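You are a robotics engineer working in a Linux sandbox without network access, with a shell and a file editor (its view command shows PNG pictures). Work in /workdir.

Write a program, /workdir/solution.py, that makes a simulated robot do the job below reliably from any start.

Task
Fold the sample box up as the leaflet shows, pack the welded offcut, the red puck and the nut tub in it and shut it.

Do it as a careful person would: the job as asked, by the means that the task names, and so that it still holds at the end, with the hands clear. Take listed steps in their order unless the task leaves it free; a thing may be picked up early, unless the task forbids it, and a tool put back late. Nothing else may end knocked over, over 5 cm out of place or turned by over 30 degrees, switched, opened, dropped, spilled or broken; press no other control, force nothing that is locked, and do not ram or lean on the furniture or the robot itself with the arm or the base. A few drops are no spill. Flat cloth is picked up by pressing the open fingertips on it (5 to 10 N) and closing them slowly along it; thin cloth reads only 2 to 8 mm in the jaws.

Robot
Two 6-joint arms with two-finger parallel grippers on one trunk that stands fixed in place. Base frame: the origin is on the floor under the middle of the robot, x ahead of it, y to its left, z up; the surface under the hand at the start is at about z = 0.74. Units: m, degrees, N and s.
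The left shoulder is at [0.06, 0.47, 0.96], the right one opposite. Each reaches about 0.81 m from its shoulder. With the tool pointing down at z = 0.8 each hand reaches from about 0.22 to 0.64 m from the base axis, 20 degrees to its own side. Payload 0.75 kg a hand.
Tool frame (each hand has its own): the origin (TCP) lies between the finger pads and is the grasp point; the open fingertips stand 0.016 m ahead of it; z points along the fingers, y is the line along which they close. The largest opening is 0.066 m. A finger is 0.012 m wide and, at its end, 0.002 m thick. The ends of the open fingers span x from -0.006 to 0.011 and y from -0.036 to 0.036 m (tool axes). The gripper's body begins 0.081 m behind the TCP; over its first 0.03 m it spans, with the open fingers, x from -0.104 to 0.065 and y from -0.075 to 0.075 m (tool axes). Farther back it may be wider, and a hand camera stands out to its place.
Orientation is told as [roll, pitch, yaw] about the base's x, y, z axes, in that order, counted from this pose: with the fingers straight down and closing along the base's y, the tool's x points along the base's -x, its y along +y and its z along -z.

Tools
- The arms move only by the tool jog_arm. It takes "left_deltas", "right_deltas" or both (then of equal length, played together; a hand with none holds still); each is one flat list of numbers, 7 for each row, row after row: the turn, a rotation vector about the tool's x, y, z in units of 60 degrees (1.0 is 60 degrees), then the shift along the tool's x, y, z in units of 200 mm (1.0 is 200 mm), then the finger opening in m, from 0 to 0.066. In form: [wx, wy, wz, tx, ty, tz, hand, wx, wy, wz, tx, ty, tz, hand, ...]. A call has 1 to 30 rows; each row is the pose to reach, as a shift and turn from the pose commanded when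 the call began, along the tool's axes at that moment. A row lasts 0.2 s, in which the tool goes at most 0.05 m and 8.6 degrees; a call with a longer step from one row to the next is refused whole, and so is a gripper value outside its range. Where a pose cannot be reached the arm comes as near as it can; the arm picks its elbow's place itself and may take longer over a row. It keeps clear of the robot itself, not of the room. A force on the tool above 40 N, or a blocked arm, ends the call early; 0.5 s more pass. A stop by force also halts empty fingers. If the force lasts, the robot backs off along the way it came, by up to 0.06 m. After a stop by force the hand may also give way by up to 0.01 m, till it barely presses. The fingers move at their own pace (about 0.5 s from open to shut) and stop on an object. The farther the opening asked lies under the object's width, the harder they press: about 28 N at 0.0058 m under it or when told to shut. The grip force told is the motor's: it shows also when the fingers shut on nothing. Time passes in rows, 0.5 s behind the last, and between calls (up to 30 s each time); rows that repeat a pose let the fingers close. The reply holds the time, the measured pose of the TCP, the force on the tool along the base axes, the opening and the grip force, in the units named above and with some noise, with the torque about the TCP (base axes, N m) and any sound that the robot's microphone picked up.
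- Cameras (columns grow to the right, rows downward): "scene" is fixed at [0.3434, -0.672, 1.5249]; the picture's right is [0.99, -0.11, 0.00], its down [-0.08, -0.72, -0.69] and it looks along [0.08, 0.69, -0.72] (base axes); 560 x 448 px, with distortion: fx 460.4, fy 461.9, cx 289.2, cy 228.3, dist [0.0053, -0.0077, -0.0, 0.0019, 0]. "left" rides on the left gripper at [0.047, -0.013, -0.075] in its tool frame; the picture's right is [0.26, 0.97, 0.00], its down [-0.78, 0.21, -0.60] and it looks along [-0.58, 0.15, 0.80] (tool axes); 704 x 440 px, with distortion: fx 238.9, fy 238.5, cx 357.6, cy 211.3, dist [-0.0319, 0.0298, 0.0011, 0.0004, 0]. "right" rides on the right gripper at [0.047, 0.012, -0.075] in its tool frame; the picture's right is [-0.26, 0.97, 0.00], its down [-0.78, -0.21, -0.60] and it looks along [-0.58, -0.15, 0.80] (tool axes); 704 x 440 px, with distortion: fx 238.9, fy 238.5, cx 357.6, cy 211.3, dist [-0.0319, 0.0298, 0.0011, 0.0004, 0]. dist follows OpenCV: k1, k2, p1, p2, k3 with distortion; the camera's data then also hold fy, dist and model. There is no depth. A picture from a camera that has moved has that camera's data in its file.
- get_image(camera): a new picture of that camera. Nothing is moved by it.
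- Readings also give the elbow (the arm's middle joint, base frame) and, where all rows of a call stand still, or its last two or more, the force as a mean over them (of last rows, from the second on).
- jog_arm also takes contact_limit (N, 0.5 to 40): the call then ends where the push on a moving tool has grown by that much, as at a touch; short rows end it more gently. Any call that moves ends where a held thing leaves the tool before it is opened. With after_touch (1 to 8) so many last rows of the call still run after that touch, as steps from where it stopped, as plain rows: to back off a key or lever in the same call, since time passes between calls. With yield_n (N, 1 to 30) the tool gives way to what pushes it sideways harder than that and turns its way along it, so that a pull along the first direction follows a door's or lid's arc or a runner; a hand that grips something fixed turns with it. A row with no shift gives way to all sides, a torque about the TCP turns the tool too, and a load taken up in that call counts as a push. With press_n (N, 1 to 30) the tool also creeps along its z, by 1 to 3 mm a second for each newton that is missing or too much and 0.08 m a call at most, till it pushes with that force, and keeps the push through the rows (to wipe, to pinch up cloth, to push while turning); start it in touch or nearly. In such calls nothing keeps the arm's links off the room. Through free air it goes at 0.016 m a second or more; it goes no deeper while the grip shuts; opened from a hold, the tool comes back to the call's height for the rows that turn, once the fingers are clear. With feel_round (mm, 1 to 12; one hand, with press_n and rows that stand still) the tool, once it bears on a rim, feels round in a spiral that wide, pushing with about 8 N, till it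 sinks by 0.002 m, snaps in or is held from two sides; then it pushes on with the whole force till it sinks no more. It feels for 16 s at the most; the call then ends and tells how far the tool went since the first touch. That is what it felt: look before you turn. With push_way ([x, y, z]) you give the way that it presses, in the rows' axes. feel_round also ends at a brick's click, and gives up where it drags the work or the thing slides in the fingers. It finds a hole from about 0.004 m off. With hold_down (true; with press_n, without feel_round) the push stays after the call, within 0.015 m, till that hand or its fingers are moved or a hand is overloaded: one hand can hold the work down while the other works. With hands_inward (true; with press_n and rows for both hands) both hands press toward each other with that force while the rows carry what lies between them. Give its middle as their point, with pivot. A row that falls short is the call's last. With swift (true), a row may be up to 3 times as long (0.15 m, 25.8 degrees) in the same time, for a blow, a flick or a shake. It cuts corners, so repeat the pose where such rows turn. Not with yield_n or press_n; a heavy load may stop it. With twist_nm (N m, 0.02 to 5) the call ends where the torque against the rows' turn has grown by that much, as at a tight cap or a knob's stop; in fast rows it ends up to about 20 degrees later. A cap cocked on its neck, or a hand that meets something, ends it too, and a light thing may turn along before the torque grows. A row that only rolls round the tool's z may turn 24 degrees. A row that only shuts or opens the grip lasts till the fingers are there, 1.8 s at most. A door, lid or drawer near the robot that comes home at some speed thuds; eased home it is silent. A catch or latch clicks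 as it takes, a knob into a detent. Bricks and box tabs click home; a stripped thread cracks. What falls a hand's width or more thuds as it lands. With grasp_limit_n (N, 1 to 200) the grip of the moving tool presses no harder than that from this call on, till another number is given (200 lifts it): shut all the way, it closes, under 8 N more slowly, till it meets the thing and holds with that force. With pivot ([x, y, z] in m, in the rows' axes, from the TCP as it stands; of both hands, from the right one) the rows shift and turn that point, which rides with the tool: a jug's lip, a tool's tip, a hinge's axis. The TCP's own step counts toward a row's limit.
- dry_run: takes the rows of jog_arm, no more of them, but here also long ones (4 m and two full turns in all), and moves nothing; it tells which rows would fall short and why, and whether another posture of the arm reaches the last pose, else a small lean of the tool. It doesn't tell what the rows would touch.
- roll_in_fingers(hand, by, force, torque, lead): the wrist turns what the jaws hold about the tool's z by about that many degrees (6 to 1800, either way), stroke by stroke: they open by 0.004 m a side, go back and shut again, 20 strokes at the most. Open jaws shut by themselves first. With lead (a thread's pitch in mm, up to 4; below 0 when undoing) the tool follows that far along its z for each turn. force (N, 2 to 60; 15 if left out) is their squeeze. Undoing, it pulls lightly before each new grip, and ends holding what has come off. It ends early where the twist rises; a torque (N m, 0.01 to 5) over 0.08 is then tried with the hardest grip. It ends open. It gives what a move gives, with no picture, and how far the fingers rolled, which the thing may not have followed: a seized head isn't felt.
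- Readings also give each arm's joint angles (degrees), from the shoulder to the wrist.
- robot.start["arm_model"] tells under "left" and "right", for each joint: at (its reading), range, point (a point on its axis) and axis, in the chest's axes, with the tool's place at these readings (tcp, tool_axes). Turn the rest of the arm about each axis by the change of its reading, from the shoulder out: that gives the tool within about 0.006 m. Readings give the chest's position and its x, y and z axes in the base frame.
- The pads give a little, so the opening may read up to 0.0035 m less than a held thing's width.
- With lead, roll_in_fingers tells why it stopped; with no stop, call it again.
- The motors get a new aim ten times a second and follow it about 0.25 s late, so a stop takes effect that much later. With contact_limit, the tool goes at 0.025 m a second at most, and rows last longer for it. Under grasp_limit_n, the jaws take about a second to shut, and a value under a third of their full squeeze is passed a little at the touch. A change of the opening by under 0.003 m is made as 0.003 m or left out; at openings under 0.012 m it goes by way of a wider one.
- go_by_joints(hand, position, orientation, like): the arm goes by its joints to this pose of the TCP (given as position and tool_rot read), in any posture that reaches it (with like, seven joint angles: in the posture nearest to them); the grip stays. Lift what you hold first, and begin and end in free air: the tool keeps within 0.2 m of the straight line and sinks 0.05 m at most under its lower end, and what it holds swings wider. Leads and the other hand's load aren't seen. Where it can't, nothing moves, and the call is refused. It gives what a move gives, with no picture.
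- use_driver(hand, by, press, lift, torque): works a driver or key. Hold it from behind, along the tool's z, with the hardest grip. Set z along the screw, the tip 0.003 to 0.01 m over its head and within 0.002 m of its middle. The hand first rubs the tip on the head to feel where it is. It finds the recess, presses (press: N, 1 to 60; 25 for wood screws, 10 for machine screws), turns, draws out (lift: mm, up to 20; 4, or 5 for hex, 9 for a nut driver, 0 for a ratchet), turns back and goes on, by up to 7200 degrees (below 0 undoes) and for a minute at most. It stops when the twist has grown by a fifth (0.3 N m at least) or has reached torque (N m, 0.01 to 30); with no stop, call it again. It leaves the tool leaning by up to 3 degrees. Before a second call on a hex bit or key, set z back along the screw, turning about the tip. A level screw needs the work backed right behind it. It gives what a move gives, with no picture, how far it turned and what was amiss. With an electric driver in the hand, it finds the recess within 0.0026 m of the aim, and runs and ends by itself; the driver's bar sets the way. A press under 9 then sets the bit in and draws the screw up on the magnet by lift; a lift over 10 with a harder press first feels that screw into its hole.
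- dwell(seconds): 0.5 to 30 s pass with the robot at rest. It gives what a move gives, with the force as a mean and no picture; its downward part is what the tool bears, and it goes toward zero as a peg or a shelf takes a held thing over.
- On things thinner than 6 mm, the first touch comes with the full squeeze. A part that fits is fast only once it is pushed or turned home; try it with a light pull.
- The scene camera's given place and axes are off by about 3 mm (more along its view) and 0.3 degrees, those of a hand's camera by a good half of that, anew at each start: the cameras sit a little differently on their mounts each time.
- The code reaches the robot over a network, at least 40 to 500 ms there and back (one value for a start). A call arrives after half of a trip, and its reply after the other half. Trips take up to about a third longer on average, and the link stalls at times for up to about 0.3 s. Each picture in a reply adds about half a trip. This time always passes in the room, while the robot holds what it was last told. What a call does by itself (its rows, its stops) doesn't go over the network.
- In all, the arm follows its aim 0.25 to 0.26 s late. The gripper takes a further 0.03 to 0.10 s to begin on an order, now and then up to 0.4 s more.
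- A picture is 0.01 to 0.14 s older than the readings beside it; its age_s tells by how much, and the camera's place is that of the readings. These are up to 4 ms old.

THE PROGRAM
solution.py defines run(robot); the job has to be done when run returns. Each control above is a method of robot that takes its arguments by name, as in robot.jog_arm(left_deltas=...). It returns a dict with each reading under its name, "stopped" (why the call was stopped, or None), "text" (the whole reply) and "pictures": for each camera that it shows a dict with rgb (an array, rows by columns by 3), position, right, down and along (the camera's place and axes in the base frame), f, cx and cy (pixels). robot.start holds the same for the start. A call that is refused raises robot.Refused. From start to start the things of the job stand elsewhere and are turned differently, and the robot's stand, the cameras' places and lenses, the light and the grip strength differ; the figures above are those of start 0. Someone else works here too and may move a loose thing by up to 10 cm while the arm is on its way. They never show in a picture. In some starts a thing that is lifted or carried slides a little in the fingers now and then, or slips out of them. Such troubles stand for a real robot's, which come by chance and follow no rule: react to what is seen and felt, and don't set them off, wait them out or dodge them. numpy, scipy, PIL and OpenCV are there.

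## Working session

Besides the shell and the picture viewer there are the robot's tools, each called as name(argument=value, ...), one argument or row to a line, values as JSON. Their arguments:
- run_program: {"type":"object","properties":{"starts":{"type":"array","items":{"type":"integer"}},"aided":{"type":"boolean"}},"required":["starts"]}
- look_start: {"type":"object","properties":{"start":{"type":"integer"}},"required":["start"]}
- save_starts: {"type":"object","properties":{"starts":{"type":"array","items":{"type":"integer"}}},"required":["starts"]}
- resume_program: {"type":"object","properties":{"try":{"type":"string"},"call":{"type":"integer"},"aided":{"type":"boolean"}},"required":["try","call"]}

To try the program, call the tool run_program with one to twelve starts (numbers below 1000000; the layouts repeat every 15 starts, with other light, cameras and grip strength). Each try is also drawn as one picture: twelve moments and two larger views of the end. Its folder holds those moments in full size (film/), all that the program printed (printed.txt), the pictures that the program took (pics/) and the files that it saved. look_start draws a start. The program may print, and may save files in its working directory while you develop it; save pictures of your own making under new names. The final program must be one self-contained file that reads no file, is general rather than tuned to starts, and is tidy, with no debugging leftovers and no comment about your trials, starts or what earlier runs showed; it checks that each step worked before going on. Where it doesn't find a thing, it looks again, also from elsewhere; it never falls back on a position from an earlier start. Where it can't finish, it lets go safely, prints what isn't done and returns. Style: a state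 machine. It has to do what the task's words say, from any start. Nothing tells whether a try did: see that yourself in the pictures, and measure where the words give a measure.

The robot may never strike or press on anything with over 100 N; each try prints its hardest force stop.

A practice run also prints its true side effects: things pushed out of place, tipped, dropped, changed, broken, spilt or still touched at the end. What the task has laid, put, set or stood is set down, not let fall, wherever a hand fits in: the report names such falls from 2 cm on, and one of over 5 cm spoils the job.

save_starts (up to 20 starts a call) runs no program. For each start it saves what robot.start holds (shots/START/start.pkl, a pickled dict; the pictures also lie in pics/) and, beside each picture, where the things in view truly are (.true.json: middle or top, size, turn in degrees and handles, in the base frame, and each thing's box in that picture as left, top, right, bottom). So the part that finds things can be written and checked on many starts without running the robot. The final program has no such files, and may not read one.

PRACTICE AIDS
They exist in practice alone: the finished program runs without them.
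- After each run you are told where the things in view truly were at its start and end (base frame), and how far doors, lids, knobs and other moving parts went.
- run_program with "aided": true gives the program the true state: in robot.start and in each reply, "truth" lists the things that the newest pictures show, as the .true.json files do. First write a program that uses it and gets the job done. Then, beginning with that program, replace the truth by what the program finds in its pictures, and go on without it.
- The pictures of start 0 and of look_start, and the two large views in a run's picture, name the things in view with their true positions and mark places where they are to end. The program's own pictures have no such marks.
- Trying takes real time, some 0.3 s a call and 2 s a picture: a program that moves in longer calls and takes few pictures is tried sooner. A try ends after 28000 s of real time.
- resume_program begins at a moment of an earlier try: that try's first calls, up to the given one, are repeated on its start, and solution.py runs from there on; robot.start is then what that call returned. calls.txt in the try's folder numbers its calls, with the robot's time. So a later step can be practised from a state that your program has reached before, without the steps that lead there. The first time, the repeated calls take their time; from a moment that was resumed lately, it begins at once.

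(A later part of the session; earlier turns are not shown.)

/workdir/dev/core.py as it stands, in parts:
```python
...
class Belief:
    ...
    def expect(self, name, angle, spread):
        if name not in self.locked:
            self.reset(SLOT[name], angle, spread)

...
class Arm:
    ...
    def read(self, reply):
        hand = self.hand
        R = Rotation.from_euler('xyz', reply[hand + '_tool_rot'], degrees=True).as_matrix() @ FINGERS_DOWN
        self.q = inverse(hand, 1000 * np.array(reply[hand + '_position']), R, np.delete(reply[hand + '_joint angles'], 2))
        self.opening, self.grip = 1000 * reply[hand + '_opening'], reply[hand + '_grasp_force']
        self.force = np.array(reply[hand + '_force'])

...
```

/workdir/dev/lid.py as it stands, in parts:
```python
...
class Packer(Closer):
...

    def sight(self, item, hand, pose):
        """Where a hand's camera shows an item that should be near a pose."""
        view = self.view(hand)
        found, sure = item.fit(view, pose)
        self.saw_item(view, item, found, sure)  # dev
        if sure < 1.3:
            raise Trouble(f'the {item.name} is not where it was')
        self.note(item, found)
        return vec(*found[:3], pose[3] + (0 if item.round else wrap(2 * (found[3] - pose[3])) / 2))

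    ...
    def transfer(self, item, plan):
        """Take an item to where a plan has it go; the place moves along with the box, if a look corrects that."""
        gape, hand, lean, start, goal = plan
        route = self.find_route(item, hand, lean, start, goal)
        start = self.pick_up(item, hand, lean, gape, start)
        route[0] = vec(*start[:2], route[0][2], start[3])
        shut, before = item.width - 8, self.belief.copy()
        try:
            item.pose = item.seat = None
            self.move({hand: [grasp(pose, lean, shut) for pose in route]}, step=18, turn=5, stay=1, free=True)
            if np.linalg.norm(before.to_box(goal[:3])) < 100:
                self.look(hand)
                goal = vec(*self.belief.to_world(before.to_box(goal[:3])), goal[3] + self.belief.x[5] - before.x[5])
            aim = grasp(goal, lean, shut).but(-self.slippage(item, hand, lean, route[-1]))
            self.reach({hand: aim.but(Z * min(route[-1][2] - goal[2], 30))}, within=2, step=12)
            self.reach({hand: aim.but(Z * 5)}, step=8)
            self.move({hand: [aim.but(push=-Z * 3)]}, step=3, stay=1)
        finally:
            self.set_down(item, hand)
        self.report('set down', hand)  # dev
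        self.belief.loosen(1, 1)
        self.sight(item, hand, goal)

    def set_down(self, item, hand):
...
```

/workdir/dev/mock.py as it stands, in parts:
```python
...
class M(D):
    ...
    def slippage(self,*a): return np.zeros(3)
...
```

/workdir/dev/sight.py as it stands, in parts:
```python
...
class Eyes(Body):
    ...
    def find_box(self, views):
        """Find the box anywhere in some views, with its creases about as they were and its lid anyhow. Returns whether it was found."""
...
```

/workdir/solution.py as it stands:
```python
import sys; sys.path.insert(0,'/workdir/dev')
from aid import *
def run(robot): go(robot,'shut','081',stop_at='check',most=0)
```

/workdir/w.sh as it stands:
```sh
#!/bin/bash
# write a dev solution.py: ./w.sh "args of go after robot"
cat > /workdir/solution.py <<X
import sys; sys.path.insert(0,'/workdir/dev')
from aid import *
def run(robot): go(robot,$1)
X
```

```bash
cd /workdir/dev; sed -n 260,670p steps.py
```

```text
        obstacles, later = self.box_points(), [self.belief.at(place) for place in path[:0:-2]]
        for handle, hand in itertools.product(self.handles(), HANDS):
            for cost, aim in self.pinch_aims(handle):
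                room = self.room(hand, self.descent(handle, aim), obstacles)
                if room > 0:
                    yield min(room, self.room(hand, (carried(aim, self.belief, step) for step in later))), cost, (hand, handle, aim)

    def carry(self, place):
        """Slide the box by a handle to a place, or as far toward it as one grip allows."""
        belief, path = self.belief, self.slide_path(place)
        for count in (7, 5, 3):
            options = ranked(self.plan_carry(path[:count]))
            if options and options[0][0] > 4:
                break
        hand, handle, aim = self.choose(options, 'move the box')
        self.park(other(hand))
        self.pinch(hand, handle, aim)
        aims = [carried(self.aim(hand), belief, belief.at(step)) for step in path[:count]]
        self.move({hand: [aim.but(Z * 2) for aim in aims] + aims[-1:]}, step=12, turn=4, stay=1)
        belief.x[PLACE] = path[count - 1]
        belief.loosen(6, 4)
        self.let_go(hand)
        self.look(hand)
        self.report('carried', hand, True)  # dev

    def lies_at(self, place):
        way = self.belief.way_to(place)
        return np.linalg.norm(way[:2]) < 20 and abs(way[2]) < 7

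    def find_place(self, plan, home):
        """The place nearest to a home at which a step has ample room, or else the one where it has the most."""
        def room_at(place):
            if self.clearance(place) < 2:
                return 0
            with self.imagining(place):
                return max((option[0] for option in ranked(plan())[:3]), default=0)
        offsets = sorted(itertools.product((0, 15, 30, 50, -15), (0, -25, 25), (0, -10, 10)), key=lambda way: np.linalg.norm(vec(*way) * [1, 1, 2.5]))
        tried = []
        for place in [home + offset for offset in offsets]:
            for spot in [self.belief.x[PLACE]] * bool(self.lies_at(place) and not any(self.lies_at(spot) for _, spot in tried)) + [place]:
                tried.append((room_at(spot), spot))
                if tried[-1][0] >= AMPLE - 0.25 * len(tried):
                    return spot
        return max(tried, key=lambda entry: entry[0])[1]

    def prepare(self, plan, home, what):
        """Have the box lie where a step has room, and choose how to do the step there."""
        if home is not None:
            place = self.find_place(plan, home)
            for _ in range(4):
                way = self.belief.way_to(place)
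                if np.linalg.norm(way[:2]) < 9 and abs(way[2]) < 4:
                    break
                self.carry(place)
        return self.choose(plan(), what)


# ---------------------------------------------------------------- folding

LEVEL = -2.0      # the roll at which one fingertip is on the card and the other just over the table
UPRIGHTS = ('front', ('side', 1), ('side', -1), ('front ear', 1), ('front ear', -1))   # held by the double wall


def spring_back(angle):
    """Where a crease comes to rest after it was folded so far."""
    return 0.59 * (angle - 15)


class Straddle:
    """Folding a flap up with one hand: one finger pins the panel that the flap is hinged to, and the
    other takes the flap's edge along by friction while the hand rolls about the pinning fingertip."""

    def __init__(self, name, hand, spot, lean, flip):
        self.hand, self.spot, self.lean, self.flip = hand, spot, lean, flip
        self.outward, self.length = outward(name), depth(name)
        self.most, self.deepest = (38, 27) if 'ear' in kind(name) else (30, 14)
        self.begin_at(0)

    def begin_at(self, angle):
        self.start = max(angle, 0)
        self.inset = min(59.5 - self.length * cos(self.start) - 3 * sin(self.start), max(self.length + 3, 30))

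    def aim(self, belief, roll, opening, lift=0.0, push=PRESS):
        R = tool_axes(belief.axes @ self.outward, self.lean, -roll, self.flip)
        pin = belief.to_world(self.spot - self.outward * self.inset + Z * (CARD + lift))
        return touch(pin, R, opening, -self.flip, -Z * push)

    def edge(self, angle, short=0.0):
        """The flap's outer face at its edge, or `short` of it, from the pinning fingertip: outward and up."""
        radius = self.length - short
        return vec(self.inset + radius * cos(angle) + 1.5 * sin(angle), radius * sin(angle) - 1.5 - 1.5 * cos(angle))

    def grip(self, angle):
        """Roll and opening that bring the flap to an angle."""
        edge, bite = self.edge(angle), min(self.edge(self.start)[1] + CARD, self.deepest)
        roll = np.clip(atan2(edge[1], edge[0]) - np.degrees(np.arcsin(min(1, bite / np.linalg.norm(edge)))), LEVEL, self.most)
        if angle - roll > 90:
            roll = min(atan2(*self.edge(angle, bite)[::-1]), self.most)
            return roll, self.inset * (cos(roll) + sin(roll) * cos(angle - roll) / sin(angle - roll)) + 1.5
        return roll, edge @ [cos(roll), sin(roll)] - 0.1 * (edge @ [-sin(roll), cos(roll)])

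    def stroke(self, belief, goal):
        """The aims of one stroke and the angle it gets to: the edge sticks to the pad until the flap is well ahead of the roll."""
        end = next(angle for angle in range(int(self.start), 181) if angle >= goal or self.grip(angle)[0] >= self.most)
        if end - self.most > 58:
            end = goal
        grips = [self.grip(angle) for angle in np.linspace(self.start, end, int((end - self.start) / 7) + 2)]
        return [self.aim(belief, roll, max(opening - 4, 3)) for roll, opening in grips], end

    def outline(self, belief):
        return [self.aim(belief, LEVEL, OPEN, lift, 0) for lift in (0, 45)] + [self.aim(belief, self.most, opening) for opening in (OPEN, 3)]


def strip_point(front, top, inner, radius=26):
    """A point of the inner wall's outer face, so far from its crease, and the face's normal, in the box's axes."""
    def way(angle):
        return vec(0, -cos(angle), sin(angle))
    total = front + top + inner
    return PANELS['front'].pivot + 37.2 * way(front) + 6.7 * way(front + top) + radius * way(total) + 1.5 * way(total - 90), way(total - 90)


def floor_point(beyond, height):
    """A point so far outside the front wall's crease, and so high."""
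    return vec(0, PANELS['front'].pivot[1] - beyond, height), Z


class Folder(Hands):
    """The ways of folding the blank."""

    # ---- a flap, with one hand

    def plan_straddle(self, name):
        obstacles = self.box_points(without=name)
        leans = (0, -10, 10, -18, 18, -25, 25, -32, 32)
        for hand, (rank, spot), lean, flip in itertools.product(HANDS, enumerate(crease_spots(name)), leans, (1, -1)):
            fold = Straddle(name, hand, spot, lean, flip)
            yield self.room(hand, fold.outline(self.belief), obstacles), 0.6 * abs(lean) + 3 * (rank > 0), fold

    def straddle(self, name, goal, enough, home):
        """Fold a flap toward `goal`, stroke by stroke and a little farther each time, until it stays at `enough`."""
        fold = self.prepare(lambda: self.plan_straddle(name), home, f'fold the {kind(name)}')
        belief, hand, idle = self.belief, fold.hand, 0
        self.park(other(hand))
        fold.begin_at(self.angle(name))
        self.travel({hand: fold.aim(belief, LEVEL, OPEN, 45, 0)})
        self.look(hand)
        while idle < 3:
            fold.begin_at(self.angle(name))
            self.reach({hand: fold.aim(belief, LEVEL, OPEN, 8, 0)}, step=15)
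            if fold.start < 15:
                self.look(hand)
            self.move({hand: [fold.aim(belief, LEVEL, OPEN, 0, 0), fold.aim(belief, LEVEL, OPEN)]}, step=4, stay=1)
            path, end = fold.stroke(belief, goal)
            self.mark(hand)  # dev
            self.move({hand: [fold.aim(belief, fold.grip(fold.start)[0], OPEN), path[0]]}, turn=4, step=5, stay=2, grasp_limit_n=9)
            self.move({hand: path}, turn=4, step=5, stay=3, grasp_limit_n=9 if end < 100 else 22)
            self.report(f'stroke to {end}', hand)  # dev
            away = path[-1].R[:, 1] * fold.flip
            eased, freed = path[-1].but(away * 5, push=NO_PUSH), path[-1].but(away * (OPEN - path[-1].opening) / 2 + Z * 2, OPEN, NO_PUSH)
            over = fold.aim(belief, LEVEL, OPEN, 22, 0)
            self.move({hand: [eased, freed, freed.but(Z * 10), over]}, step=8, stay=1, free=True, grasp_limit_n=200)
            views = [self.view(hand)]
            beside = within_reach(hand, over.but(Z * 28 + belief.axes @ fold.outward * 50))
            beside = beside if self.room(hand, [beside]) > -10 else over.but(Z * 28)
            self.move({hand: [over.but(Z * 24), beside]}, stay=1, free=True)
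            belief.loosen(3, 1.5)
            self.absorb(views + [self.view(hand)], name, np.arange(fold.start, max(spring_back(end), fold.start) + 14, 11))
            self.report('rest', None, True)  # dev
            if self.angle(name) >= enough:
                return
            self.move({hand: [over.but(Z * 24)]}, free=True)
            idle += self.angle(name) < fold.start + 4
            goal = min(goal + 5 * (end == goal), 176)
        raise Trouble(f'the {kind(name)} does not stay up')

    # ---- a fresh crease, with both hands

    def swing(self, aim, name, angles, share):
        """The aims that carry a pinched point round a crease, with the hand taking a share of the turn."""
        pivot, axis = self.belief.to_world(PANELS[name].pivot), self.belief.axes @ PANELS[name].axis
        return [Aim(pivot + rot(axis * angle) @ (aim.p - pivot), rot(axis * angle * share) @ aim.R, aim.opening) for angle in angles]

    def swung_points(self, name, angle):
        pivot, axis = self.belief.to_world(PANELS[name].pivot), self.belief.axes @ PANELS[name].axis
        points = self.card_points(without=name)
        swung = pivot + (points[:, :3] - pivot) @ rot(axis * angle).T
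        return np.r_[self.box_points(), np.c_[swung, points[:, 3]][swung[:, 2] > TABLE + 12]]

    def plan_bend(self, name, angle):
        lifted = name == 'back'
        spots = crease_spots(name, -45) + crease_spots(name, -57) if lifted else crease_spots(name, 7)
        flat, raised = self.box_points(), self.box_points({name: angle}) if lifted else self.swung_points(name, -angle)
        angles = np.linspace(0, angle if lifted else -angle, 9)
        handles = [('wing', 1), ('wing', -1)] if lifted else [handle for handle in self.handles() if name not in chain(handle)]
        for hand in HANDS:
            grips = []
            for handle in handles:
                share = 0.8 if name == 'flap' else 0.7 if kind(handle) == 'side' and name != 'front' else 1.0
                for cost, aim in self.pinch_aims(handle):
                    room = self.room(hand, self.descent(handle, aim), flat)
                    if room > 0:
                        grips.append((min(room, self.room(hand, self.swing(aim, name, angles[4::4], share))), cost, (handle, aim, share)))
            for grip in ranked(grips)[:5:2]:
                handle, aim, share = grip[2]
                obstacles = np.r_[raised, swept(hand, self.swing(aim.but(opening=GAPE), name, angles[::2], share))]
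                for pin in self.plan_pin(other(hand), spots, obstacles):
                    yield paired(grip, pin, (hand, handle, aim, angles, share, pin[2]))

    def bend(self, name, angle, home):
        """Break a crease: one hand pins the card on one side of it, and the other swings what is on its other side."""
        hand, handle, grip, angles, share, pin = self.prepare(lambda: self.plan_bend(name, angle), home, f'bend the {kind(name)}')
        belief, before = self.belief, self.belief.copy()
        self.park(other(hand))
        self.pinch(hand, handle, grip)
        belief.loosen(3, 2)
        belief.expect(handle, 88, 8)
        self.press(other(hand), carried(pin, before, belief))
        path = self.swing(self.aim(hand), name, angles, share)
        self.move({hand: path}, step=12, turn=4, stay=1)
        self.report('swung', [hand, other(hand)])  # dev
        self.move({hand: path[:2:-1] if angles[-1] > 0 else path[::-1]}, step=15, stay=1)
        self.let_go(hand)
        self.let_up(other(hand), 50)
        belief.expect(handle, before.angle(handle), 4)
        belief.loosen(4, 2)
        belief.expect(name, spring_back(angle) if angles[-1] > 0 else 10, 8)
        self.look(other(hand), hand)
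        self.report('bent', None, True)  # dev

    # ---- the ears

    def ear_path(self, hand, name, angles, lean, face):
        """The aims at which closed fingers touch an ear's outer (-1) or inner (1) face, with its wall upright."""
        def point(angle):
            R, t = place_panels({PANELS[name].parent: 90, name: angle}, self.belief.origin, self.belief.axes)[name]
            crease = PANELS[name].pivot[1]
            return R @ vec(name[1] * 116, crease + np.sign(crease) * 29, CARD / 2 + 10.5 * face) + t
        R = leaning(hand, point(70), lean)
        return [Aim.tip(point(angle) + R[:, 2] * 19, R, 0) for angle in angles]

    def plan_ear(self, name, start, end):
        """The other hand holds the ear's wall; or either side wall, once the double wall ties them together."""
        wall, face = PANELS[name].parent, np.sign(start - end)
        obstacles, others = self.box_points({wall: 90}), self.box_points(without=wall)
        for hand in HANDS:
            paths = [(self.ear_path(hand, name, np.linspace(start, end, 4), lean, face), lean) for lean in range(0, 45, 6)]
            for push in ranked((self.room(hand, path, others), 0.5 * lean, (path, lean)) for path, lean in paths)[:3]:
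                path, lean = push[2]
                for held in self.handles() if self.angle('front') > 70 else [wall]:
                    for hold in self.plan_hold(other(hand), held, np.r_[obstacles, swept(hand, path)]):
                        yield paired(push, hold, (hand, lean, held, hold[2]))

    def turn_ear(self, name, end, home):
        """Push an ear round with the side of the closed fingers."""
        belief, face = self.belief, 1 if end < self.angle(name) else -1
        start = self.angle(name) + 20 * face
        hand, lean, wall, hold = self.prepare(lambda: self.plan_ear(name, start, end), home, f'turn the {kind(name)}')
        rest = self.angle(wall)

        def path(*angles):
            return self.ear_path(hand, name, angles, lean, face)
        self.park(hand)
        self.hold(other(hand), wall, hold)
        self.travel({hand: within_reach(hand, path(start)[0].but(Z * 40))})
        self.look(hand)
        self.reach({hand: path(start)[0]}, within=3, step=15)
        for part in np.array_split(np.linspace(start, end, 13)[1:], 3):
            self.shove({hand: path(*part)}, step=8)
        self.move({hand: path(end)}, stay=1)
        self.report('pushed', hand)  # dev
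        back = path(end + 48 * face)[0]
        self.move({hand: [back, within_reach(hand, back.but(Z * 45))]}, step=12, free=True)
        self.let_go(other(hand))
        belief.expect(wall, max(rest, 48), 6)
        belief.loosen(3, 2)
        self.absorb([self.view(hand), self.view(other(hand))], name, np.arange(-20, 50, 14) if face > 0 else np.arange(10, 100, 14))
        self.report('ear', None, True)  # dev

    # ---- the double front wall

    def roll_path(self, side, flip, end_lean, front, top, inner):
        """The strokes that roll the front strip over from its angles at rest. One finger lifts it and leads it over the ears.
        The other pushes the wall on `side` upright, whose ear would be in the way, and then goes round to the front wall."""
        axes, near = self.belief.axes, max(16 - 0.2 * inner, 3)

        def aim(spot, x, turn, roll, lean, opening):
            R = tool_axes(axes @ (X * side * cos(turn) - Y * sin(turn)), -side * lean, roll, flip)
            return touch(self.belief.to_world(spot[0] + X * side * x), R, opening, -flip, normal=axes @ spot[1])

        def both(angle, x, lean, second):
            spot = strip_point(91, max(angle, top), max(inner, 8), near)
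            way = vec(*second) - spot[0] - X * x
            return aim(spot, x, atan2(-way[1], way[0]), atan2(-way[2], np.hypot(*way[:2])), lean, min(np.linalg.norm(way), OPEN))
        radius = near + 10 * (top + inner < 25)
        spots = [floor_point(98, 3), floor_point(73, 4)] if front < 25 else [strip_point(front - 20, top, inner, radius)]
        spots += [strip_point(angle, top, inner, radius) for angle in (20, 35, 50, 65, 80, 90) if angle > front - 5]
        lift = [aim(spot, 48, 0, 0, min(30, 22 + 2 * (len(spots) - 1 - k)), 0) for k, spot in enumerate(spots)]
        spread = [aim(strip_point(90, top, inner, (near + radius) / 2), 49, 0, 15, 14, 32), both(4, 50, 6, (104, -64, 27))]
        over = [both(*station) for station in (
            (4, 50, 8, (102, -40, 27)), (6, 32, 8, (82, -40, 27)), (20, 32, 8, (82, -38, 27)), (35, 32, 6, (85, -36, 27)),
            (50, 33, 4, (86, -34, 27)), (65, 35, 2, (95, -32, 27)), (80, 37, 2, (100, -32, 26)), (93, 38, 4, (102, -32, 25)))]
        across = [aim(strip_point(90, 92, max(inner, 12), near + 2), x, turn, 10, 6 + (end_lean - 6) * turn / 90, opening)
                  for x, turn, opening in ((40, 30, OPEN), (42, 60, OPEN), (42, 90, OPEN), (42, 90, near + 18))]
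        down = [aim(floor_point(beyond, height), 42, 90, roll, end_lean, opening) for beyond, height, roll, opening in (
            (-26, 27, 8, 32), (-25, 21, 5, 30), (-23, 16, 3, 27), (-23, 11, 0, 27), (-24, 4, 0, 28), (-3.5, 5, 0, 0))]
        return lift[0], [lift[k:k + 2] for k in range(1, len(lift), 2)] + [spread], [[aim] for aim in over + across], down

    def plan_roll(self, side, rests):
        for hand, flip, end_lean in itertools.product(HANDS, (1, -1), (10, 0, -10, -20, -30)):
            first, lift, over, down = self.roll_path(side, flip, end_lean, *rests)
            aims = sum(lift + over, [first]) + down
            roll = self.room(hand, aims), 0.2 * abs(end_lean)
            if roll[0] > 0:
                taken = np.r_[self.box_points({('side', -side): 90}), swept(hand, aims[::2])]
                for hold in self.plan_hold(other(hand), ('side', -side), taken)[:2]:
                    yield paired(roll, hold, (hand, flip, end_lean, hold[2]))

    def roll_front(self, side, home):
        rests = [max(self.angle(name), 0) for name in ('front', 'top', 'inner')]
        hand, flip, end_lean, hold = self.prepare(lambda: self.plan_roll(side, rests), home, 'roll the front wall')

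        def path():
            return self.roll_path(side, flip, end_lean, *rests)
        self.park(hand)
        self.hold(other(hand), ('side', -side), hold)
        self.travel({hand: within_reach(hand, path()[0].but(Z * 40, OPEN))})
        self.look(hand)
        self.reach({hand: path()[0]}, within=2, step=15)
        for stage, (top, inner) in enumerate(((max(rests[1], 6), max(rests[2], 5)), (92, max(rests[2], 14))), 1):
            for stroke in path()[stage]:
                self.shove({hand: stroke}, step=9)
                self.report('roll', hand)  # dev
            self.expect_wall(top, inner, 6, UPRIGHTS if stage > 1 else ('front', ('front ear', 1), ('front ear', -1)))
            self.belief.loosen(5, 2)
            with contextlib.suppress(Trouble):
                self.look(other(hand), hand)
            self.report('mid', None, True)  # dev
        self.show('front', 'top', 'inner')  # dev
        self.pinch_wall(hand, *path()[3])
        self.seat_tabs(hand)
        self.let_go(other(hand))
        self.belief.loosen(3, 2)
        self.look(hand, other(hand))
        self.report('rolled', None, True)  # dev

    def pinch_wall(self, hand, *path):
        """Slide one finger down the inner wall to its foot, and pinch that toward the front wall."""
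        *down, low, shut = path
        for aim in down:
            self.shove({hand: [aim]}, step=9)
            self.report('roll', hand)  # dev
        for wider in (0, 3, 6):
            wide = low.but(self.belief.axes[:, 1] * wider / 2, low.opening + wider)
            self.move({hand: [wide, wide.but(push=-Z * 9)]}, stay=1)
            self.report('roll: low', hand)  # dev
            self.move({hand: [wide]})
            self.move({hand: [shut]}, step=9, stay=1)
            self.report('roll: shut', hand)  # dev
            if self.arms[hand].opening < 12:
                return
        raise Trouble('the inner wall does not fold in')

    def expect_wall(self, top, inner, spread, upright=UPRIGHTS):
        for name in upright:
            self.belief.expect(name, 89, spread / 2)
        self.belief.expect('top', top, spread)
        self.belief.expect('inner', inner, spread)

    def drag_down(self, hand):
        """Ease the pinch while the hand bears down, so that the fingers drag the inner wall's tabs into their slots."""
        pinched = self.aim(hand)
        for force in (10, 14, 18):
            self.move({hand: [pinched.but(push=-Z * force)]}, stay=1)
            self.show('front', 'top', 'inner')  # dev
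            self.move({hand: [pinched.but(push=-Z * force)]}, stay=5, grasp_limit_n=2)
            self.show('front', 'top', 'inner')  # dev
            if self.clicks >= 2:
                break
            self.move({hand: [pinched.but(opening=13), pinched.but(Z * 7, 13)]}, step=4, stay=1, grasp_limit_n=200)
            self.move({hand: [pinched.but(Z * 7)]}, stay=2)
            self.show('front', 'top', 'inner')  # dev
        self.move({hand: [pinched.but(opening=opening) for opening in (12, 12, 15, 15, 19, 24, 30)]}, grasp_limit_n=200)
        self.let_up(hand, 55)

    def plan_seating(self, hand):
        """The ways to press on the double wall with the breadth of the fingertips across it."""
        obstacles = arm_spheres(other(hand), self.aim(other(hand)))
        for x, lean, roll, flip in itertools.product((0, -25, 25, -45, 45), (0, -8, 8), range(-30, 31, 10), (1, -1)):
            aim = touch(self.belief.to_world(vec(x, -54, 42)), tool_axes(self.belief.axes[:, 0], lean, roll, flip), 0, push=-Z * HOLD)
            yield self.room(hand, [aim, aim.but(Z * 30)], obstacles), 0.5 * abs(lean) + 0.2 * abs(roll) + 0.05 * abs(x), aim

    def press_down(self, hand):
        """Press on the top of the double wall until its tabs click into their slots."""
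        self.expect_wall(72, 106, 3)
        self.belief.loosen(3, 2)
        self.look(hand)
        self.press(hand, self.choose(self.plan_seating(hand), 'press the tabs in'))
        for force in (20, 26, 31):
            self.show('front', 'top', 'inner')  # dev
            if self.clicks < 2:
                self.move({hand: [self.aim(hand).but(push=-Z * force)]}, stay=2)
        self.let_up(hand, 45)

    def seat_tabs(self, hand):
        self.drag_down(hand)
        if self.clicks < 2:
            self.press_down(hand)
        if self.clicks < 2:
            raise Trouble('the tabs have not clicked in')
        self.expect_wall(82, 97, 0.6)
        self.belief.locked = (*UPRIGHTS, 'top', 'inner')
```

```bash
cd /workdir/dev; python3 - <<'E'
s=open('lid.py').read()
s=s.replace("    def sight(self, item, hand, pose):","    def sight(self, item, hand, pose, enough=1.3):")
s=s.replace("        if sure < 1.3:","        if sure < enough:")
s=s.replace("        self.sight(item, hand, goal)\n","        self.sight(item, hand, goal, 0.8)\n")
open('lid.py','w').write(s)
E
cat mock.py | head -60; timeout 500 python3 mock.py 13 2>&1 | tail -12 | cut -c1-150
```

```text
"""kinematic stand-in: no physics; the belief's expectations are taken as true"""
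import sys,pickle,time,json; sys.path.insert(0,'/workdir/dev')
from aid import *
class R0:
    class Refused(Exception): pass
    def __init__(s,k): s.start=pickle.load(open(f'/workdir/shots/{k}/start.pkl','rb'))
class M(D):
    t=0; rows=0
    def call(self,control,**kw):
        self.n+=1
        if control=='jog_arm':
            self.now+=0.9+0.2*max(len(v)//7 for k,v in kw.items() if k.endswith('deltas'))
            for a in self.arms.values(): a.q=a.resting.copy(); a.opening=max(a.aimed_opening,1.8) if not 31<a.aimed_opening<35 else a.aimed_opening+7
        return {'stopped':None}
    def vet(self,rows):
        P={h:self.aim(h) for h in HANDS}; g=min(gap_between_arms({**P,**r}) for r in rows)
        if g<5: print(f'!!gap{g:.0f}',end=' ')
        D.vet(self,rows)
    def view(self,c): self.now+=.3
    def absorb(self,views,name=None,guesses=()):
        if name:
            g=list(guesses); v={'front ear':-6 if g[0]<0 else 74,'back ear':-6 if g[0]<0 else 92}.get(kind(name)) if len(g) in (5,7) and g[1]-g[0]==14 else None
            self.belief.expect(name,v if v is not None else {'back':44,'lid':min(max(g),92)}.get(name,max(g)-5),1)
    def seat_tabs(self,*a): self.clicks=2; D.seat_tabs(self,*a)
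    def sight(self,item,hand,pose): self.note(item,pose); return pose
    def slippage(self,*a): return np.zeros(3)
    def report(self,*a,**k): pass
    def show(self,*a,**k): pass
    def save(self,*a): pass
    def enter(self,state):
        if state=='recover': print('   FAIL'); raise StopIteration
        if self.loud: D.enter(self,state)
    def report_items(self): pass
    def tell(self,what,room,cost,plan):
        if self.loud: D.tell(self,what,room,cost,plan)
        else:
            P=self.__dict__.setdefault('seen',[None]); at=I(self.belief.x[PLACE])
            if what!='move the box':
              if room<14: print(at,what.replace(' the ','_').replace(' ',''),f'{room:.0f}',end=';'); P[0]=at
            elif room<10: print(f' carry {room:.0f}',end=';')
    def find_everything(self):
        k=self.k; self.overview(*LOOKOUTS[0])
        self.belief.reset(PLACE,np.load('/workdir/dev/true_start_pose.npy')[k],[3,3,1])
        st=self.robot.start; V=[View(st['pictures'][c]) for c in ('scene',*HANDS)]
        self.table=Table(V); T={}
        for c in ('scene',*HANDS): T.update({t['name']:t for t in json.load(open(f'/workdir/shots/{k}/pics/000_{c}.true.json'))['things']})
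        for it in self.items:
            t=T.get(it.name,dict(centre=[.4,.31],yaw=0)); it.pose=vec(*(1000*np.array(t['centre'][:2])),TABLE,t['yaw'])
        self.take_stock(); print(k,'edge',[round(400-self.table.margin((400,y))) for y in (-100,100)],'leaf',round(self.table.leaflet[:,0,0].min()),end=' ')
if __name__=='__main__':
    ks=[int(a) for a in sys.argv[1:]]
    for k in ks:
        M.k=k; M.loud=len(ks)==1; t=time.process_time(); b=M(R0(k))
        try: b.run()
        except StopIteration: pass
        print(f'   t={b.now:.0f} n={b.n} cpu={time.process_time()-t:.0f}')
  File "/workdir/dev/job.py", line 29, in run
    following = getattr(self, state)()
  File "/workdir/dev/job.py", line 119, in clear_table
    self.move_aside(item, area)
    ~~~~~~~~~~~~~~~^^^^^^^^^^^^
  File "/workdir/dev/job.py", line 111, in move_aside
    self.transfer(item, self.choose(options, f'move the {item.name}'))
    ~~~~~~~~~~~~~^^^^^^^^^^^^^^^^^^^^^^^^^^^^^^^^^^^^^^^^^^^^^^^^^^^^^
  File "/workdir/dev/lid.py", line 249, in transfer
    self.sight(item, hand, goal, 0.8)
    ~~~~~~~~~~^^^^^^^^^^^^^^^^^^^^^^^
TypeError: M.sight() takes 4 positional arguments but 5 were given
```

```bash
cd /workdir/dev; python3 - <<'E'
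s=open('mock.py').read()
s=s.replace("def sight(self,item,hand,pose):","def sight(self,item,hand,pose,*a):")
s=s.replace("{'back':44,'lid':min(max(g),92)}","{'back':44,'lid':62}")
s=s.replace("    def slippage(","    def find_box(self,views): self.belief.expect('back',87,1); self.belief.expect('lid',96,1); return True\n    def slippage(")
open('mock.py','w').write(s)
E
timeout 550 python3 mock.py 13 2>&1 | tail -8 | cut -c1-150; cd ..; ./w.sh "most=4"
```

```text
  > pack the box room 14: [43 -8 3 0] [-46 -7 3 0] [-6 23 3 0]
  > pack the welded offcut room 14: 66.0 r -10 [452 -307 740 140] [447 -44 743 158]
  > pack the red puck room 18: 66.0 r 0 [360 -240 740 128] [365 -9 743 158]
  > pack the nut tub room 26: 66.0 l -20 [454 294 740 188] [413 4 743 158]
== shut n=424 t=1146 cpu=25
  > shut the lid room 28: l 0 [2 -6 -8] [0 4 -9]
The box is folded, packed and shut.
   t=1218 n=451 cpu=26
```

run_program(
  starts=[72,73,74,75,76,77,78,79,80,81,82,83],
  aided=true,
)

```text
start 72: the program ran to its end; ended at 1425 s after 736 calls; force stops 0; side effects: none; picture: runs/083_start72/film.png
truly, at the start (base frame, m): sample box middle [0.411, 0.074, 0.741], turned -138.0 degrees; welded offcut middle [0.362, -0.333, 0.751], turned -20.0 degrees; sample box inside top [0.412, 0.073, 0.743], turned -138.0 degrees; red puck middle [0.411, -0.239, 0.75], turned 31.0 degrees; nut tub middle [0.333, 0.288, 0.753], turned 63.0 degrees; sample box front wall middle [0.359, 0.132, 0.741], turned to -0.0 degrees (shut 90.0, open 0.0); sample box wall top middle [0.344, 0.148, 0.741], turned to -0.0 degrees (shut 90.0, open 0.0); sample box inner wall middle [0.33, 0.164, 0.741], turned to 0.0 degrees (shut 90.0, open 0.0); sample box right front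 ear middle [0.283, 0.063, 0.741], turned to -0.0 degrees (shut 90.0, open 0.0); sample box right side middle [0.335, 0.005, 0.741], turned to 0.0 degrees (shut 90.0, open 0.0); sample box left front ear middle [0.434, 0.201, 0.741], turned to 0.0 degrees (shut 90.0, open 0.0); sample box right back ear middle [0.388, -0.052, 0.741], turned to 0.0 degrees (shut 90.0, open 0.0); sample box left side middle [0.487, 0.143, 0.741], turned to 0.0 degrees (shut 90.0, open 0.0); sample box right lid wing middle [0.446, -0.101, 0.741], turned to 0.0 degrees (shut 90.0, open 0.0); sample box back wall middle [0.464, 0.017, 0.741], turned to -0.0 degrees (shut 90.0, open 0.0); sample box left back ear middle [0.539, 0.086, 0.741], turned to 0.0 degrees (shut 90.0, open 0.0)
truly, at the end (base frame, m): sample box inside top [0.424, 0.012, 0.743], turned -158.0 degrees; sample box wall top middle [0.403, 0.066, 0.779], turned to 84.6 degrees (shut 90.0, open 0.0); sample box front wall middle [0.402, 0.069, 0.76], turned to 89.3 degrees (shut 90.0, open 0.0); sample box inner wall middle [0.404, 0.063, 0.761], turned to 96.1 degrees (shut 90.0, open 0.0); sample box lid flap middle [0.406, 0.058, 0.758], turned to 79.8 degrees (shut 90.0, open 0.0); sample box right lid wing middle [0.352, -0.021, 0.762], turned to 89.6 degrees (shut 90.0, open 0.0); sample box back wall middle [0.446, -0.042, 0.76], turned to 86.5 degrees (shut 90.0, open 0.0); sample box right side middle [0.345, -0.017, 0.76], turned to 90.1 degrees (shut 90.0, open 0.0); sample box lid middle [0.426, 0.007, 0.775], turned to 97.0 degrees (shut 90.0, open 0.0); sample box left side middle [0.502, 0.045, 0.76], turned to 89.9 degrees (shut 90.0, open 0.0); sample box left lid wing middle [0.5, 0.038, 0.762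], turned to 87.3 degrees (shut 90.0, open 0.0)
truly, parts that move: sample box front wall turns from 90 (shut) to 0 (open) degrees: -0 at the start, -0 to 91.6 on the way, 89.3 at the end; sample box wall top turns from 90 (shut) to 0 (open) degrees: -0 at the start, -1 to 98.3 on the way, 84.6 at the end; sample box inner wall turns from 90 (shut) to 0 (open) degrees: 0 at the start, -1.1 to 109.2 on the way, 96.1 at the end; sample box right front ear turns from 90 (shut) to 0 (open) degrees: -0 at the start, -54.3 to 147.5 on the way, 89.5 at the end; sample box right side turns from 90 (shut) to 0 (open) degrees: 0 at the start, -0.7 to 137.6 on the way, 90.1 at the end; sample box left front ear turns from 90 (shut) to 0 (open) degrees: 0 at the start, -2.6 to 155.7 on the way, 89.4 at the end; sample box right back ear turns from 90 (shut) to 0 (open) degrees: 0 at the start, -6 to 172 on the way, 89.3 at the end; sample box left side turns from 90 (shut) to 0 (open) degrees: 0 at the start, 0 to 135.7 on the way, 89.9 at the end

start 73: the program ran to its end; ended at 1483 s after 720 calls; force stops 0; side effects: none; picture: runs/083_start73/film.png
truly, at the start (base frame, m): sample box middle [0.418, -0.005, 0.741], turned -11.0 degrees; welded offcut middle [0.452, -0.307, 0.751], turned 140.0 degrees; sample box inside top [0.418, -0.004, 0.743], turned -11.0 degrees; red puck middle [0.405, -0.23, 0.75], turned -86.0 degrees; nut tub middle [0.454, 0.294, 0.753], turned -41.0 degrees; sample box left back ear middle [0.333, 0.09, 0.741], turned to 0.0 degrees (shut 90.0, open 0.0); sample box left side middle [0.317, 0.015, 0.741], turned to 0.0 degrees (shut 90.0, open 0.0); sample box left lid wing middle [0.357, 0.163, 0.741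], turned to 0.0 degrees (shut 90.0, open 0.0); sample box back wall middle [0.433, 0.071, 0.741], turned to -0.0 degrees (shut 90.0, open 0.0); sample box lid middle [0.448, 0.142, 0.741], turned to -0.0 degrees (shut 90.0, open 0.0); sample box left front ear middle [0.302, -0.062, 0.741], turned to 0.0 degrees (shut 90.0, open 0.0); sample box lid flap middle [0.461, 0.209, 0.741], turned to 0.0 degrees (shut 90.0, open 0.0); sample box front wall middle [0.402, -0.081, 0.741], turned to -0.0 degrees (shut 90.0, open 0.0); sample box right back ear middle [0.533, 0.05, 0.741], turned to 0.0 degrees (shut 90.0, open 0.0); sample box wall top middle [0.398, -0.103, 0.741], turned to -0.0 degrees (shut 90.0, open 0.0); sample box right lid wing middle [0.539, 0.126, 0.741], turned to 0.0 degrees (shut 90.0, open 0.0)
truly, at the end (base frame, m): sample box inside top [0.411, -0.02, 0.743], turned -23.0 degrees; sample box wall top middle [0.389, -0.074, 0.779], turned to 83.5 degrees (shut 90.0, open 0.0); sample box front wall middle [0.388, -0.077, 0.76], turned to 89.2 degrees (shut 90.0, open 0.0); sample box inner wall middle [0.39, -0.07, 0.761], turned to 95.3 degrees (shut 90.0, open 0.0); sample box lid flap middle [0.392, -0.066, 0.759], turned to 83.5 degrees (shut 90.0, open 0.0); sample box left back ear middle [0.374, 0.054, 0.76], turned to 89.2 degrees (shut 90.0, open 0.0); sample box back wall middle [0.433, 0.034, 0.76], turned to 86.9 degrees (shut 90.0, open 0.0); sample box left lid wing middle [0.339, 0.013, 0.762], turned to 89.8 degrees (shut 90.0, open 0.0); sample box lid middle [0.413, -0.015, 0.776], turned to 95.8 degrees (shut 90.0, open 0.0); sample box left side middle [0.333, 0.01, 0.76], turned to 89.5 degrees (shut 90.0, open 0.0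); sample box right side middle [0.488, -0.054, 0.76], turned to 89.6 degrees (shut 90.0, open 0.0); scrap tray middle [0.395, -0.67, 0.754], turned -90.0 degrees
truly, parts that move: sample box left back ear turns from 90 (shut) to 0 (open) degrees: 0 at the start, -10.6 to 172 on the way, 89.2 at the end; sample box left side turns from 90 (shut) to 0 (open) degrees: 0 at the start, -0.8 to 139.5 on the way, 89.5 at the end; sample box left lid wing turns from 90 (shut) to 0 (open) degrees: 0 at the start, 0 to 172 on the way, 89.8 at the end; sample box back wall turns from 90 (shut) to 0 (open) degrees: -0 at the start, -8 to 90.9 on the way, 86.9 at the end; sample box lid turns from 90 (shut) to 0 (open) degrees: -0 at the start, -2.2 to 95.8 on the way, 95.8 at the end; sample box left front ear turns from 90 (shut) to 0 (open) degrees: 0 at the start, -47.1 to 149.6 on the way, 89.4 at the end; sample box lid flap turns from 90 (shut) to 0 (open) degrees: 0 at the start, 0 to 102.8 on the way, 83.5 at the end; sample box front wall turns from 90 (shut) to 0 (open) degrees: -0 at the start, -0 to 91.7 on the way, 89.2 at the end

start 74: the program ran to its end; ended at 1536 s after 771 calls; force stops 0; side effects: none; picture: runs/083_start74/film.png
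truly, at the start (base frame, m): sample box middle [0.405, -0.04, 0.741], turned -19.0 degrees; welded offcut middle [0.337, -0.244, 0.751], turned 103.0 degrees; sample box inside top [0.406, -0.039, 0.743], turned -19.0 degrees; red puck middle [0.446, -0.245, 0.75], turned 137.0 degrees; nut tub middle [0.442, 0.289, 0.753], turned -36.0 degrees; sample box left back ear middle [0.334, 0.066, 0.741], turned to 0.0 degrees (shut 90.0, open 0.0); sample box left lid wing middle [0.368, 0.134, 0.741], turned to 0.0 degrees (shut 90.0, open 0.0); sample box left side middle [0.308, -0.006, 0.741], turned to 0.0 degrees (shut 90.0, open 0.0); sample box back wall middle [0.431, 0.033, 0.741], turned to -0.0 degrees (shut 90.0, open 0.0); sample box lid middle [0.455, 0.101, 0.741], turned to -0.0 degrees (shut 90.0, open 0.0); sample box inner wall middle [0.365, -0.155, 0.741], turned to 0.0 degrees (shut 90.0, open 0.0); sample box wall top middle [0.372, -0.134, 0.741], turned to -0.0 degrees (shut 90.0, open 0.0); sample box lid flap middle [0.478, 0.165, 0.741], turned to 0.0 degrees (shut 90.0, open 0.0); sample box front wall middle [0.379, -0.114, 0.741], turned to -0.0 degrees (shut 90.0, open 0.0); sample box left front ear middle [0.283, -0.08, 0.741], turned to 0.0 degrees (shut 90.0, open 0.0); sample box right lid wing middle [0.544, 0.073, 0.741], turned to 0.0 degrees (shut 90.0, open 0.0)
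truly, at the end (base frame, m): sample box inside top [0.408, -0.021, 0.743], turned -23.0 degrees; sample box wall top middle [0.386, -0.075, 0.779], turned to 84.5 degrees (shut 90.0, open 0.0); sample box front wall middle [0.385, -0.078, 0.76], turned to 89.2 degrees (shut 90.0, open 0.0); sample box inner wall middle [0.388, -0.071, 0.761], turned to 94.4 degrees (shut 90.0, open 0.0); sample box lid flap middle [0.389, -0.067, 0.759], turned to 83.5 degrees (shut 90.0, open 0.0); sample box left back ear middle [0.371, 0.053, 0.76], turned to 89.2 degrees (shut 90.0, open 0.0); sample box lid middle [0.41, -0.017, 0.776], turned to 95.8 degrees (shut 90.0, open 0.0); sample box right side middle [0.485, -0.055, 0.76], turned to 89.6 degrees (shut 90.0, open 0.0); sample box back wall middle [0.431, 0.032, 0.76], turned to 87.0 degrees (shut 90.0, open 0.0); sample box left lid wing middle [0.336, 0.012, 0.762], turned to 89.9 degrees (shut 90.0, open 0.0); sample box left side middle [0.33, 0.009, 0.76], turned to 89.5 degrees (shut 90.0, open 0.0); scrap tray middle [0.395, -0.67, 0.754], turned -90.0 degrees
truly, parts that move: sample box left back ear turns from 90 (shut) to 0 (open) degrees: 0 at the start, -9 to 172 on the way, 89.2 at the end; sample box left lid wing turns from 90 (shut) to 0 (open) degrees: 0 at the start, 0 to 172 on the way, 89.9 at the end; sample box left side turns from 90 (shut) to 0 (open) degrees: 0 at the start, -0.8 to 138.7 on the way, 89.5 at the end; sample box back wall turns from 90 (shut) to 0 (open) degrees: -0 at the start, -8.5 to 91 on the way, 87 at the end; sample box lid turns from 90 (shut) to 0 (open) degrees: -0 at the start, -2.9 to 95.8 on the way, 95.8 at the end; sample box inner wall turns from 90 (shut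) to 0 (open) degrees: 0 at the start, -0.5 to 108.8 on the way, 94.4 at the end; sample box wall top turns from 90 (shut) to 0 (open) degrees: -0 at the start, -0.6 to 98.8 on the way, 84.5 at the end; sample box lid flap turns from 90 (shut) to 0 (open) degrees: 0 at the start, 0 to 100.7 on the way, 83.5 at the end

start 75: the program ran to its end; ended at 1393 s after 753 calls; force stops 0; side effects: none; picture: runs/083_start75/film.png
truly, at the start (base frame, m): sample box middle [0.497, 0.087, 0.741], turned 167.0 degrees; welded offcut middle [0.389, -0.325, 0.751], turned -49.0 degrees; sample box inside top [0.497, 0.086, 0.743], turned 167.0 degrees; red puck middle [0.405, -0.226, 0.75], turned 108.0 degrees; nut tub middle [0.389, 0.312, 0.753], turned -104.0 degrees; sample box right side middle [0.397, 0.11, 0.741], turned to 0.0 degrees (shut 90.0, open 0.0); sample box right front ear middle [0.415, 0.186, 0.741], turned to -0.0 degrees (shut 90.0, open 0.0); sample box right back ear middle [0.381, 0.035, 0.741], turned to 0.0 degrees (shut 90.0, open 0.0); sample box right lid wing middle [0.374, -0.041, 0.741], turned to 0.0 degrees (shut 90.0, open 0.0); sample box front wall middle [0.514, 0.163, 0.741], turned to -0.0 degrees (shut 90.0, open 0.0); sample box back wall middle [0.481, 0.012, 0.741], turned to -0.0 degrees (shut 90.0, open 0.0); sample box wall top middle [0.519, 0.185, 0.741], turned to -0.0 degrees (shut 90.0, open 0.0); sample box inner wall middle [0.524, 0.206, 0.741], turned to 0.0 degrees (shut 90.0, open 0.0); sample box lid middle [0.465, -0.059, 0.741], turned to -0.0 degrees (shut 90.0, open 0.0); sample box lid flap middle [0.45, -0.126, 0.741], turned to 0.0 degrees (shut 90.0, open 0.0); sample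 box left side middle [0.598, 0.065, 0.741], turned to 0.0 degrees (shut 90.0, open 0.0)
truly, at the end (base frame, m): sample box inside top [0.415, 0.01, 0.743], turned -158.0 degrees; sample box wall top middle [0.394, 0.064, 0.779], turned to 83.1 degrees (shut 90.0, open 0.0); sample box front wall middle [0.393, 0.067, 0.76], turned to 89.2 degrees (shut 90.0, open 0.0); sample box inner wall middle [0.395, 0.06, 0.761], turned to 95.7 degrees (shut 90.0, open 0.0); sample box lid flap middle [0.397, 0.056, 0.759], turned to 82.5 degrees (shut 90.0, open 0.0); sample box back wall middle [0.437, -0.044, 0.76], turned to 86.2 degrees (shut 90.0, open 0.0); sample box right lid wing middle [0.343, -0.023, 0.762], turned to 90.0 degrees (shut 90.0, open 0.0); sample box right side middle [0.337, -0.02, 0.76], turned to 90.2 degrees (shut 90.0, open 0.0); sample box lid middle [0.417, 0.005, 0.776], turned to 96.6 degrees (shut 90.0, open 0.0); sample box left side middle [0.493, 0.043, 0.76], turned to 89.7 degrees (shut 90.0, open 0.0)
truly, parts that move: sample box right side turns from 90 (shut) to 0 (open) degrees: 0 at the start, -1 to 139.4 on the way, 90.2 at the end; sample box right front ear turns from 90 (shut) to 0 (open) degrees: -0 at the start, -50.6 to 148 on the way, 89.5 at the end; sample box right back ear turns from 90 (shut) to 0 (open) degrees: 0 at the start, -10.5 to 172 on the way, 89.2 at the end; sample box right lid wing turns from 90 (shut) to 0 (open) degrees: 0 at the start, 0 to 172 on the way, 90 at the end; sample box front wall turns from 90 (shut) to 0 (open) degrees: -0 at the start, -0 to 91.7 on the way, 89.2 at the end; sample box back wall turns from 90 (shut) to 0 (open) degrees: -0 at the start, -7.9 to 90.9 on the way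, 86.2 at the end; sample box wall top turns from 90 (shut) to 0 (open) degrees: -0 at the start, -1.2 to 98.9 on the way, 83.1 at the end; sample box inner wall turns from 90 (shut) to 0 (open) degrees: 0 at the start, -1.1 to 109.6 on the way, 95.7 at the end

start 76: the program ran to its end; ended at 1381 s after 696 calls; force stops 0; side effects: none; picture: runs/083_start76/film.png
truly, at the start (base frame, m): sample box middle [0.441, 0.147, 0.741], turned 34.0 degrees; welded offcut middle [0.423, -0.087, 0.751], turned -68.0 degrees; sample box inside top [0.44, 0.148, 0.743], turned 34.0 degrees; red puck middle [0.566, -0.064, 0.75], turned 170.0 degrees; nut tub middle [0.31, 0.002, 0.753], turned -92.0 degrees; sample box back wall middle [0.398, 0.212, 0.741], turned to -0.0 degrees (shut 90.0, open 0.0); sample box lid middle [0.358, 0.272, 0.741], turned to -0.0 degrees (shut 90.0, open 0.0); sample box left lid wing middle [0.279, 0.222, 0.741], turned to 0.0 degrees (shut 90.0, open 0.0); sample box left back ear middle [0.314, 0.154, 0.741], turned to 0.0 degrees (shut 90.0, open 0.0); sample box lid flap middle [0.32, 0.328, 0.741], turned to 0.0 degrees (shut 90.0, open 0.0); sample box left side middle [0.356, 0.09, 0.741], turned to 0.0 degrees (shut 90.0, open 0.0); sample box right lid wing middle [0.433, 0.326, 0.741], turned to 0.0 degrees (shut 90.0, open 0.0); sample box right back ear middle [0.483, 0.268, 0.741], turned to 0.0 degrees (shut 90.0, open 0.0); sample box right side middle [0.527, 0.204, 0.741], turned to 0.0 degrees (shut 90.0, open 0.0); sample box front wall middle [0.485, 0.082, 0.741], turned to -0.0 degrees (shut 90.0, open 0.0); sample box left front ear middle [0.4, 0.025, 0.741], turned to 0.0 degrees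 (shut 90.0, open 0.0)
truly, at the end (base frame, m): sample box inside top [0.411, -0.016, 0.743], turned -22.0 degrees; sample box wall top middle [0.389, -0.069, 0.779], turned to 81.2 degrees (shut 90.0, open 0.0); box leaflet middle [0.622, 0.407, 0.873], turned -41.0 degrees; sample box front wall middle [0.388, -0.072, 0.76], turned to 89.2 degrees (shut 90.0, open 0.0); sample box inner wall middle [0.39, -0.066, 0.761], turned to 97.6 degrees (shut 90.0, open 0.0); sample box lid flap middle [0.392, -0.061, 0.758], turned to 82.0 degrees (shut 90.0, open 0.0); sample box left back ear middle [0.373, 0.058, 0.76], turned to 89.2 degrees (shut 90.0, open 0.0); sample box back wall middle [0.433, 0.038, 0.76], turned to 86.4 degrees (shut 90.0, open 0.0); sample box left lid wing middle [0.339, 0.018, 0.762], turned to 89.8 degrees (shut 90.0, open 0.0); sample box lid middle [0.413, -0.011, 0.775], turned to 97.1 degrees (shut 90.0, open 0.0); sample box left side middle [0.332, 0.014, 0.76], turned to 90.3 degrees (shut 90.0, open 0.0); sample box right side middle [0.488, -0.049, 0.76], turned to 89.9 degrees (shut 90.0, open 0.0)
truly, parts that move: sample box back wall turns from 90 (shut) to 0 (open) degrees: -0 at the start, -9 to 90.9 on the way, 86.4 at the end; sample box lid turns from 90 (shut) to 0 (open) degrees: -0 at the start, -5 to 97.1 on the way, 97.1 at the end; sample box left lid wing turns from 90 (shut) to 0 (open) degrees: 0 at the start, 0 to 172 on the way, 89.8 at the end; sample box left back ear turns from 90 (shut) to 0 (open) degrees: 0 at the start, -8 to 169.7 on the way, 89.2 at the end; sample box lid flap turns from 90 (shut) to 0 (open) degrees: 0 at the start, 0 to 101.9 on the way, 82 at the end; sample box left side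 turns from 90 (shut) to 0 (open) degrees: 0 at the start, -2 to 138.3 on the way, 90.3 at the end; sample box right lid wing turns from 90 (shut) to 0 (open) degrees: 0 at the start, 0 to 170.6 on the way, 90.5 at the end; sample box right back ear turns from 90 (shut) to 0 (open) degrees: 0 at the start, -2 to 172 on the way, 90.3 at the end

start 77: the program ran to its end; ended at 1283 s after 676 calls; force stops 0; side effects: none; picture: runs/083_start77/film.png
truly, at the start (base frame, m): sample box middle [0.377, 0.057, 0.741], turned 161.0 degrees; welded offcut middle [0.304, -0.361, 0.751], turned 99.0 degrees; sample box inside top [0.377, 0.055, 0.743], turned 161.0 degrees; red puck middle [0.383, -0.244, 0.75], turned 92.0 degrees; nut tub middle [0.312, 0.297, 0.753], turned 27.0 degrees; sample box lid flap middle [0.306, -0.149, 0.741], turned to 0.0 degrees (shut 90.0, open 0.0); sample box lid middle [0.328, -0.085, 0.741], turned to -0.0 degrees (shut 90.0, open 0.0); sample box left lid wing middle [0.415, -0.118, 0.741], turned to 0.0 degrees (shut 90.0, open 0.0); sample box back wall middle [0.352, -0.017, 0.741], turned to -0.0 degrees (shut 90.0, open 0.0); sample box right lid wing middle [0.24, -0.057, 0.741], turned to 0.0 degrees (shut 90.0, open 0.0); sample box left back ear middle [0.449, -0.049, 0.741], turned to 0.0 degrees (shut 90.0, open 0.0); sample box right side middle [0.28, 0.091, 0.741], turned to 0.0 degrees (shut 90.0, open 0.0); sample box right back ear middle [0.256, 0.018, 0.741], turned to 0.0 degrees (shut 90.0, open 0.0); sample box right front ear middle [0.306, 0.165, 0.741], turned to -0.0 degrees (shut 90.0, open 0.0); sample box left side middle [0.474, 0.023, 0.741], turned to 0.0 degrees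 (shut 90.0, open 0.0); sample box front wall middle [0.403, 0.13, 0.741], turned to -0.0 degrees (shut 90.0, open 0.0)
truly, at the end (base frame, m): sample box inside top [0.411, 0.018, 0.743], turned -158.0 degrees; sample box wall top middle [0.389, 0.071, 0.779], turned to 81.6 degrees (shut 90.0, open 0.0); sample box front wall middle [0.388, 0.074, 0.76], turned to 89.2 degrees (shut 90.0, open 0.0); sample box inner wall middle [0.391, 0.067, 0.761], turned to 97.2 degrees (shut 90.0, open 0.0); sample box lid flap middle [0.392, 0.063, 0.759], turned to 82.7 degrees (shut 90.0, open 0.0); sample box back wall middle [0.433, -0.037, 0.76], turned to 86.3 degrees (shut 90.0, open 0.0); sample box right lid wing middle [0.339, -0.016, 0.762], turned to 89.4 degrees (shut 90.0, open 0.0); sample box right side middle [0.333, -0.013, 0.76], turned to 89.9 degrees (shut 90.0, open 0.0); sample box lid middle [0.413, 0.012, 0.776], turned to 96.4 degrees (shut 90.0, open 0.0); sample box left side middle [0.488, 0.051, 0.76], turned to 89.7 degrees (shut 90.0, open 0.0)
truly, parts that move: sample box lid flap turns from 90 (shut) to 0 (open) degrees: 0 at the start, 0 to 95.7 on the way, 82.7 at the end; sample box lid turns from 90 (shut) to 0 (open) degrees: -0 at the start, -3.8 to 96.4 on the way, 96.4 at the end; sample box left lid wing turns from 90 (shut) to 0 (open) degrees: 0 at the start, 0 to 172 on the way, 93.1 at the end; sample box back wall turns from 90 (shut) to 0 (open) degrees: -0 at the start, -9 to 90.9 on the way, 86.3 at the end; sample box right lid wing turns from 90 (shut) to 0 (open) degrees: 0 at the start, 0 to 172 on the way, 89.4 at the end; sample box left back ear turns from 90 (shut) to 0 (open) degrees: 0 at the start, -2.2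 to 172 on the way, 90.2 at the end; sample box right side turns from 90 (shut) to 0 (open) degrees: 0 at the start, -2.4 to 142.4 on the way, 89.9 at the end; sample box right back ear turns from 90 (shut) to 0 (open) degrees: 0 at the start, -17.3 to 172 on the way, 89.2 at the end

start 78: the program ran to its end; ended at 1303 s after 687 calls; force stops 0; side effects: none; picture: runs/083_start78/film.png
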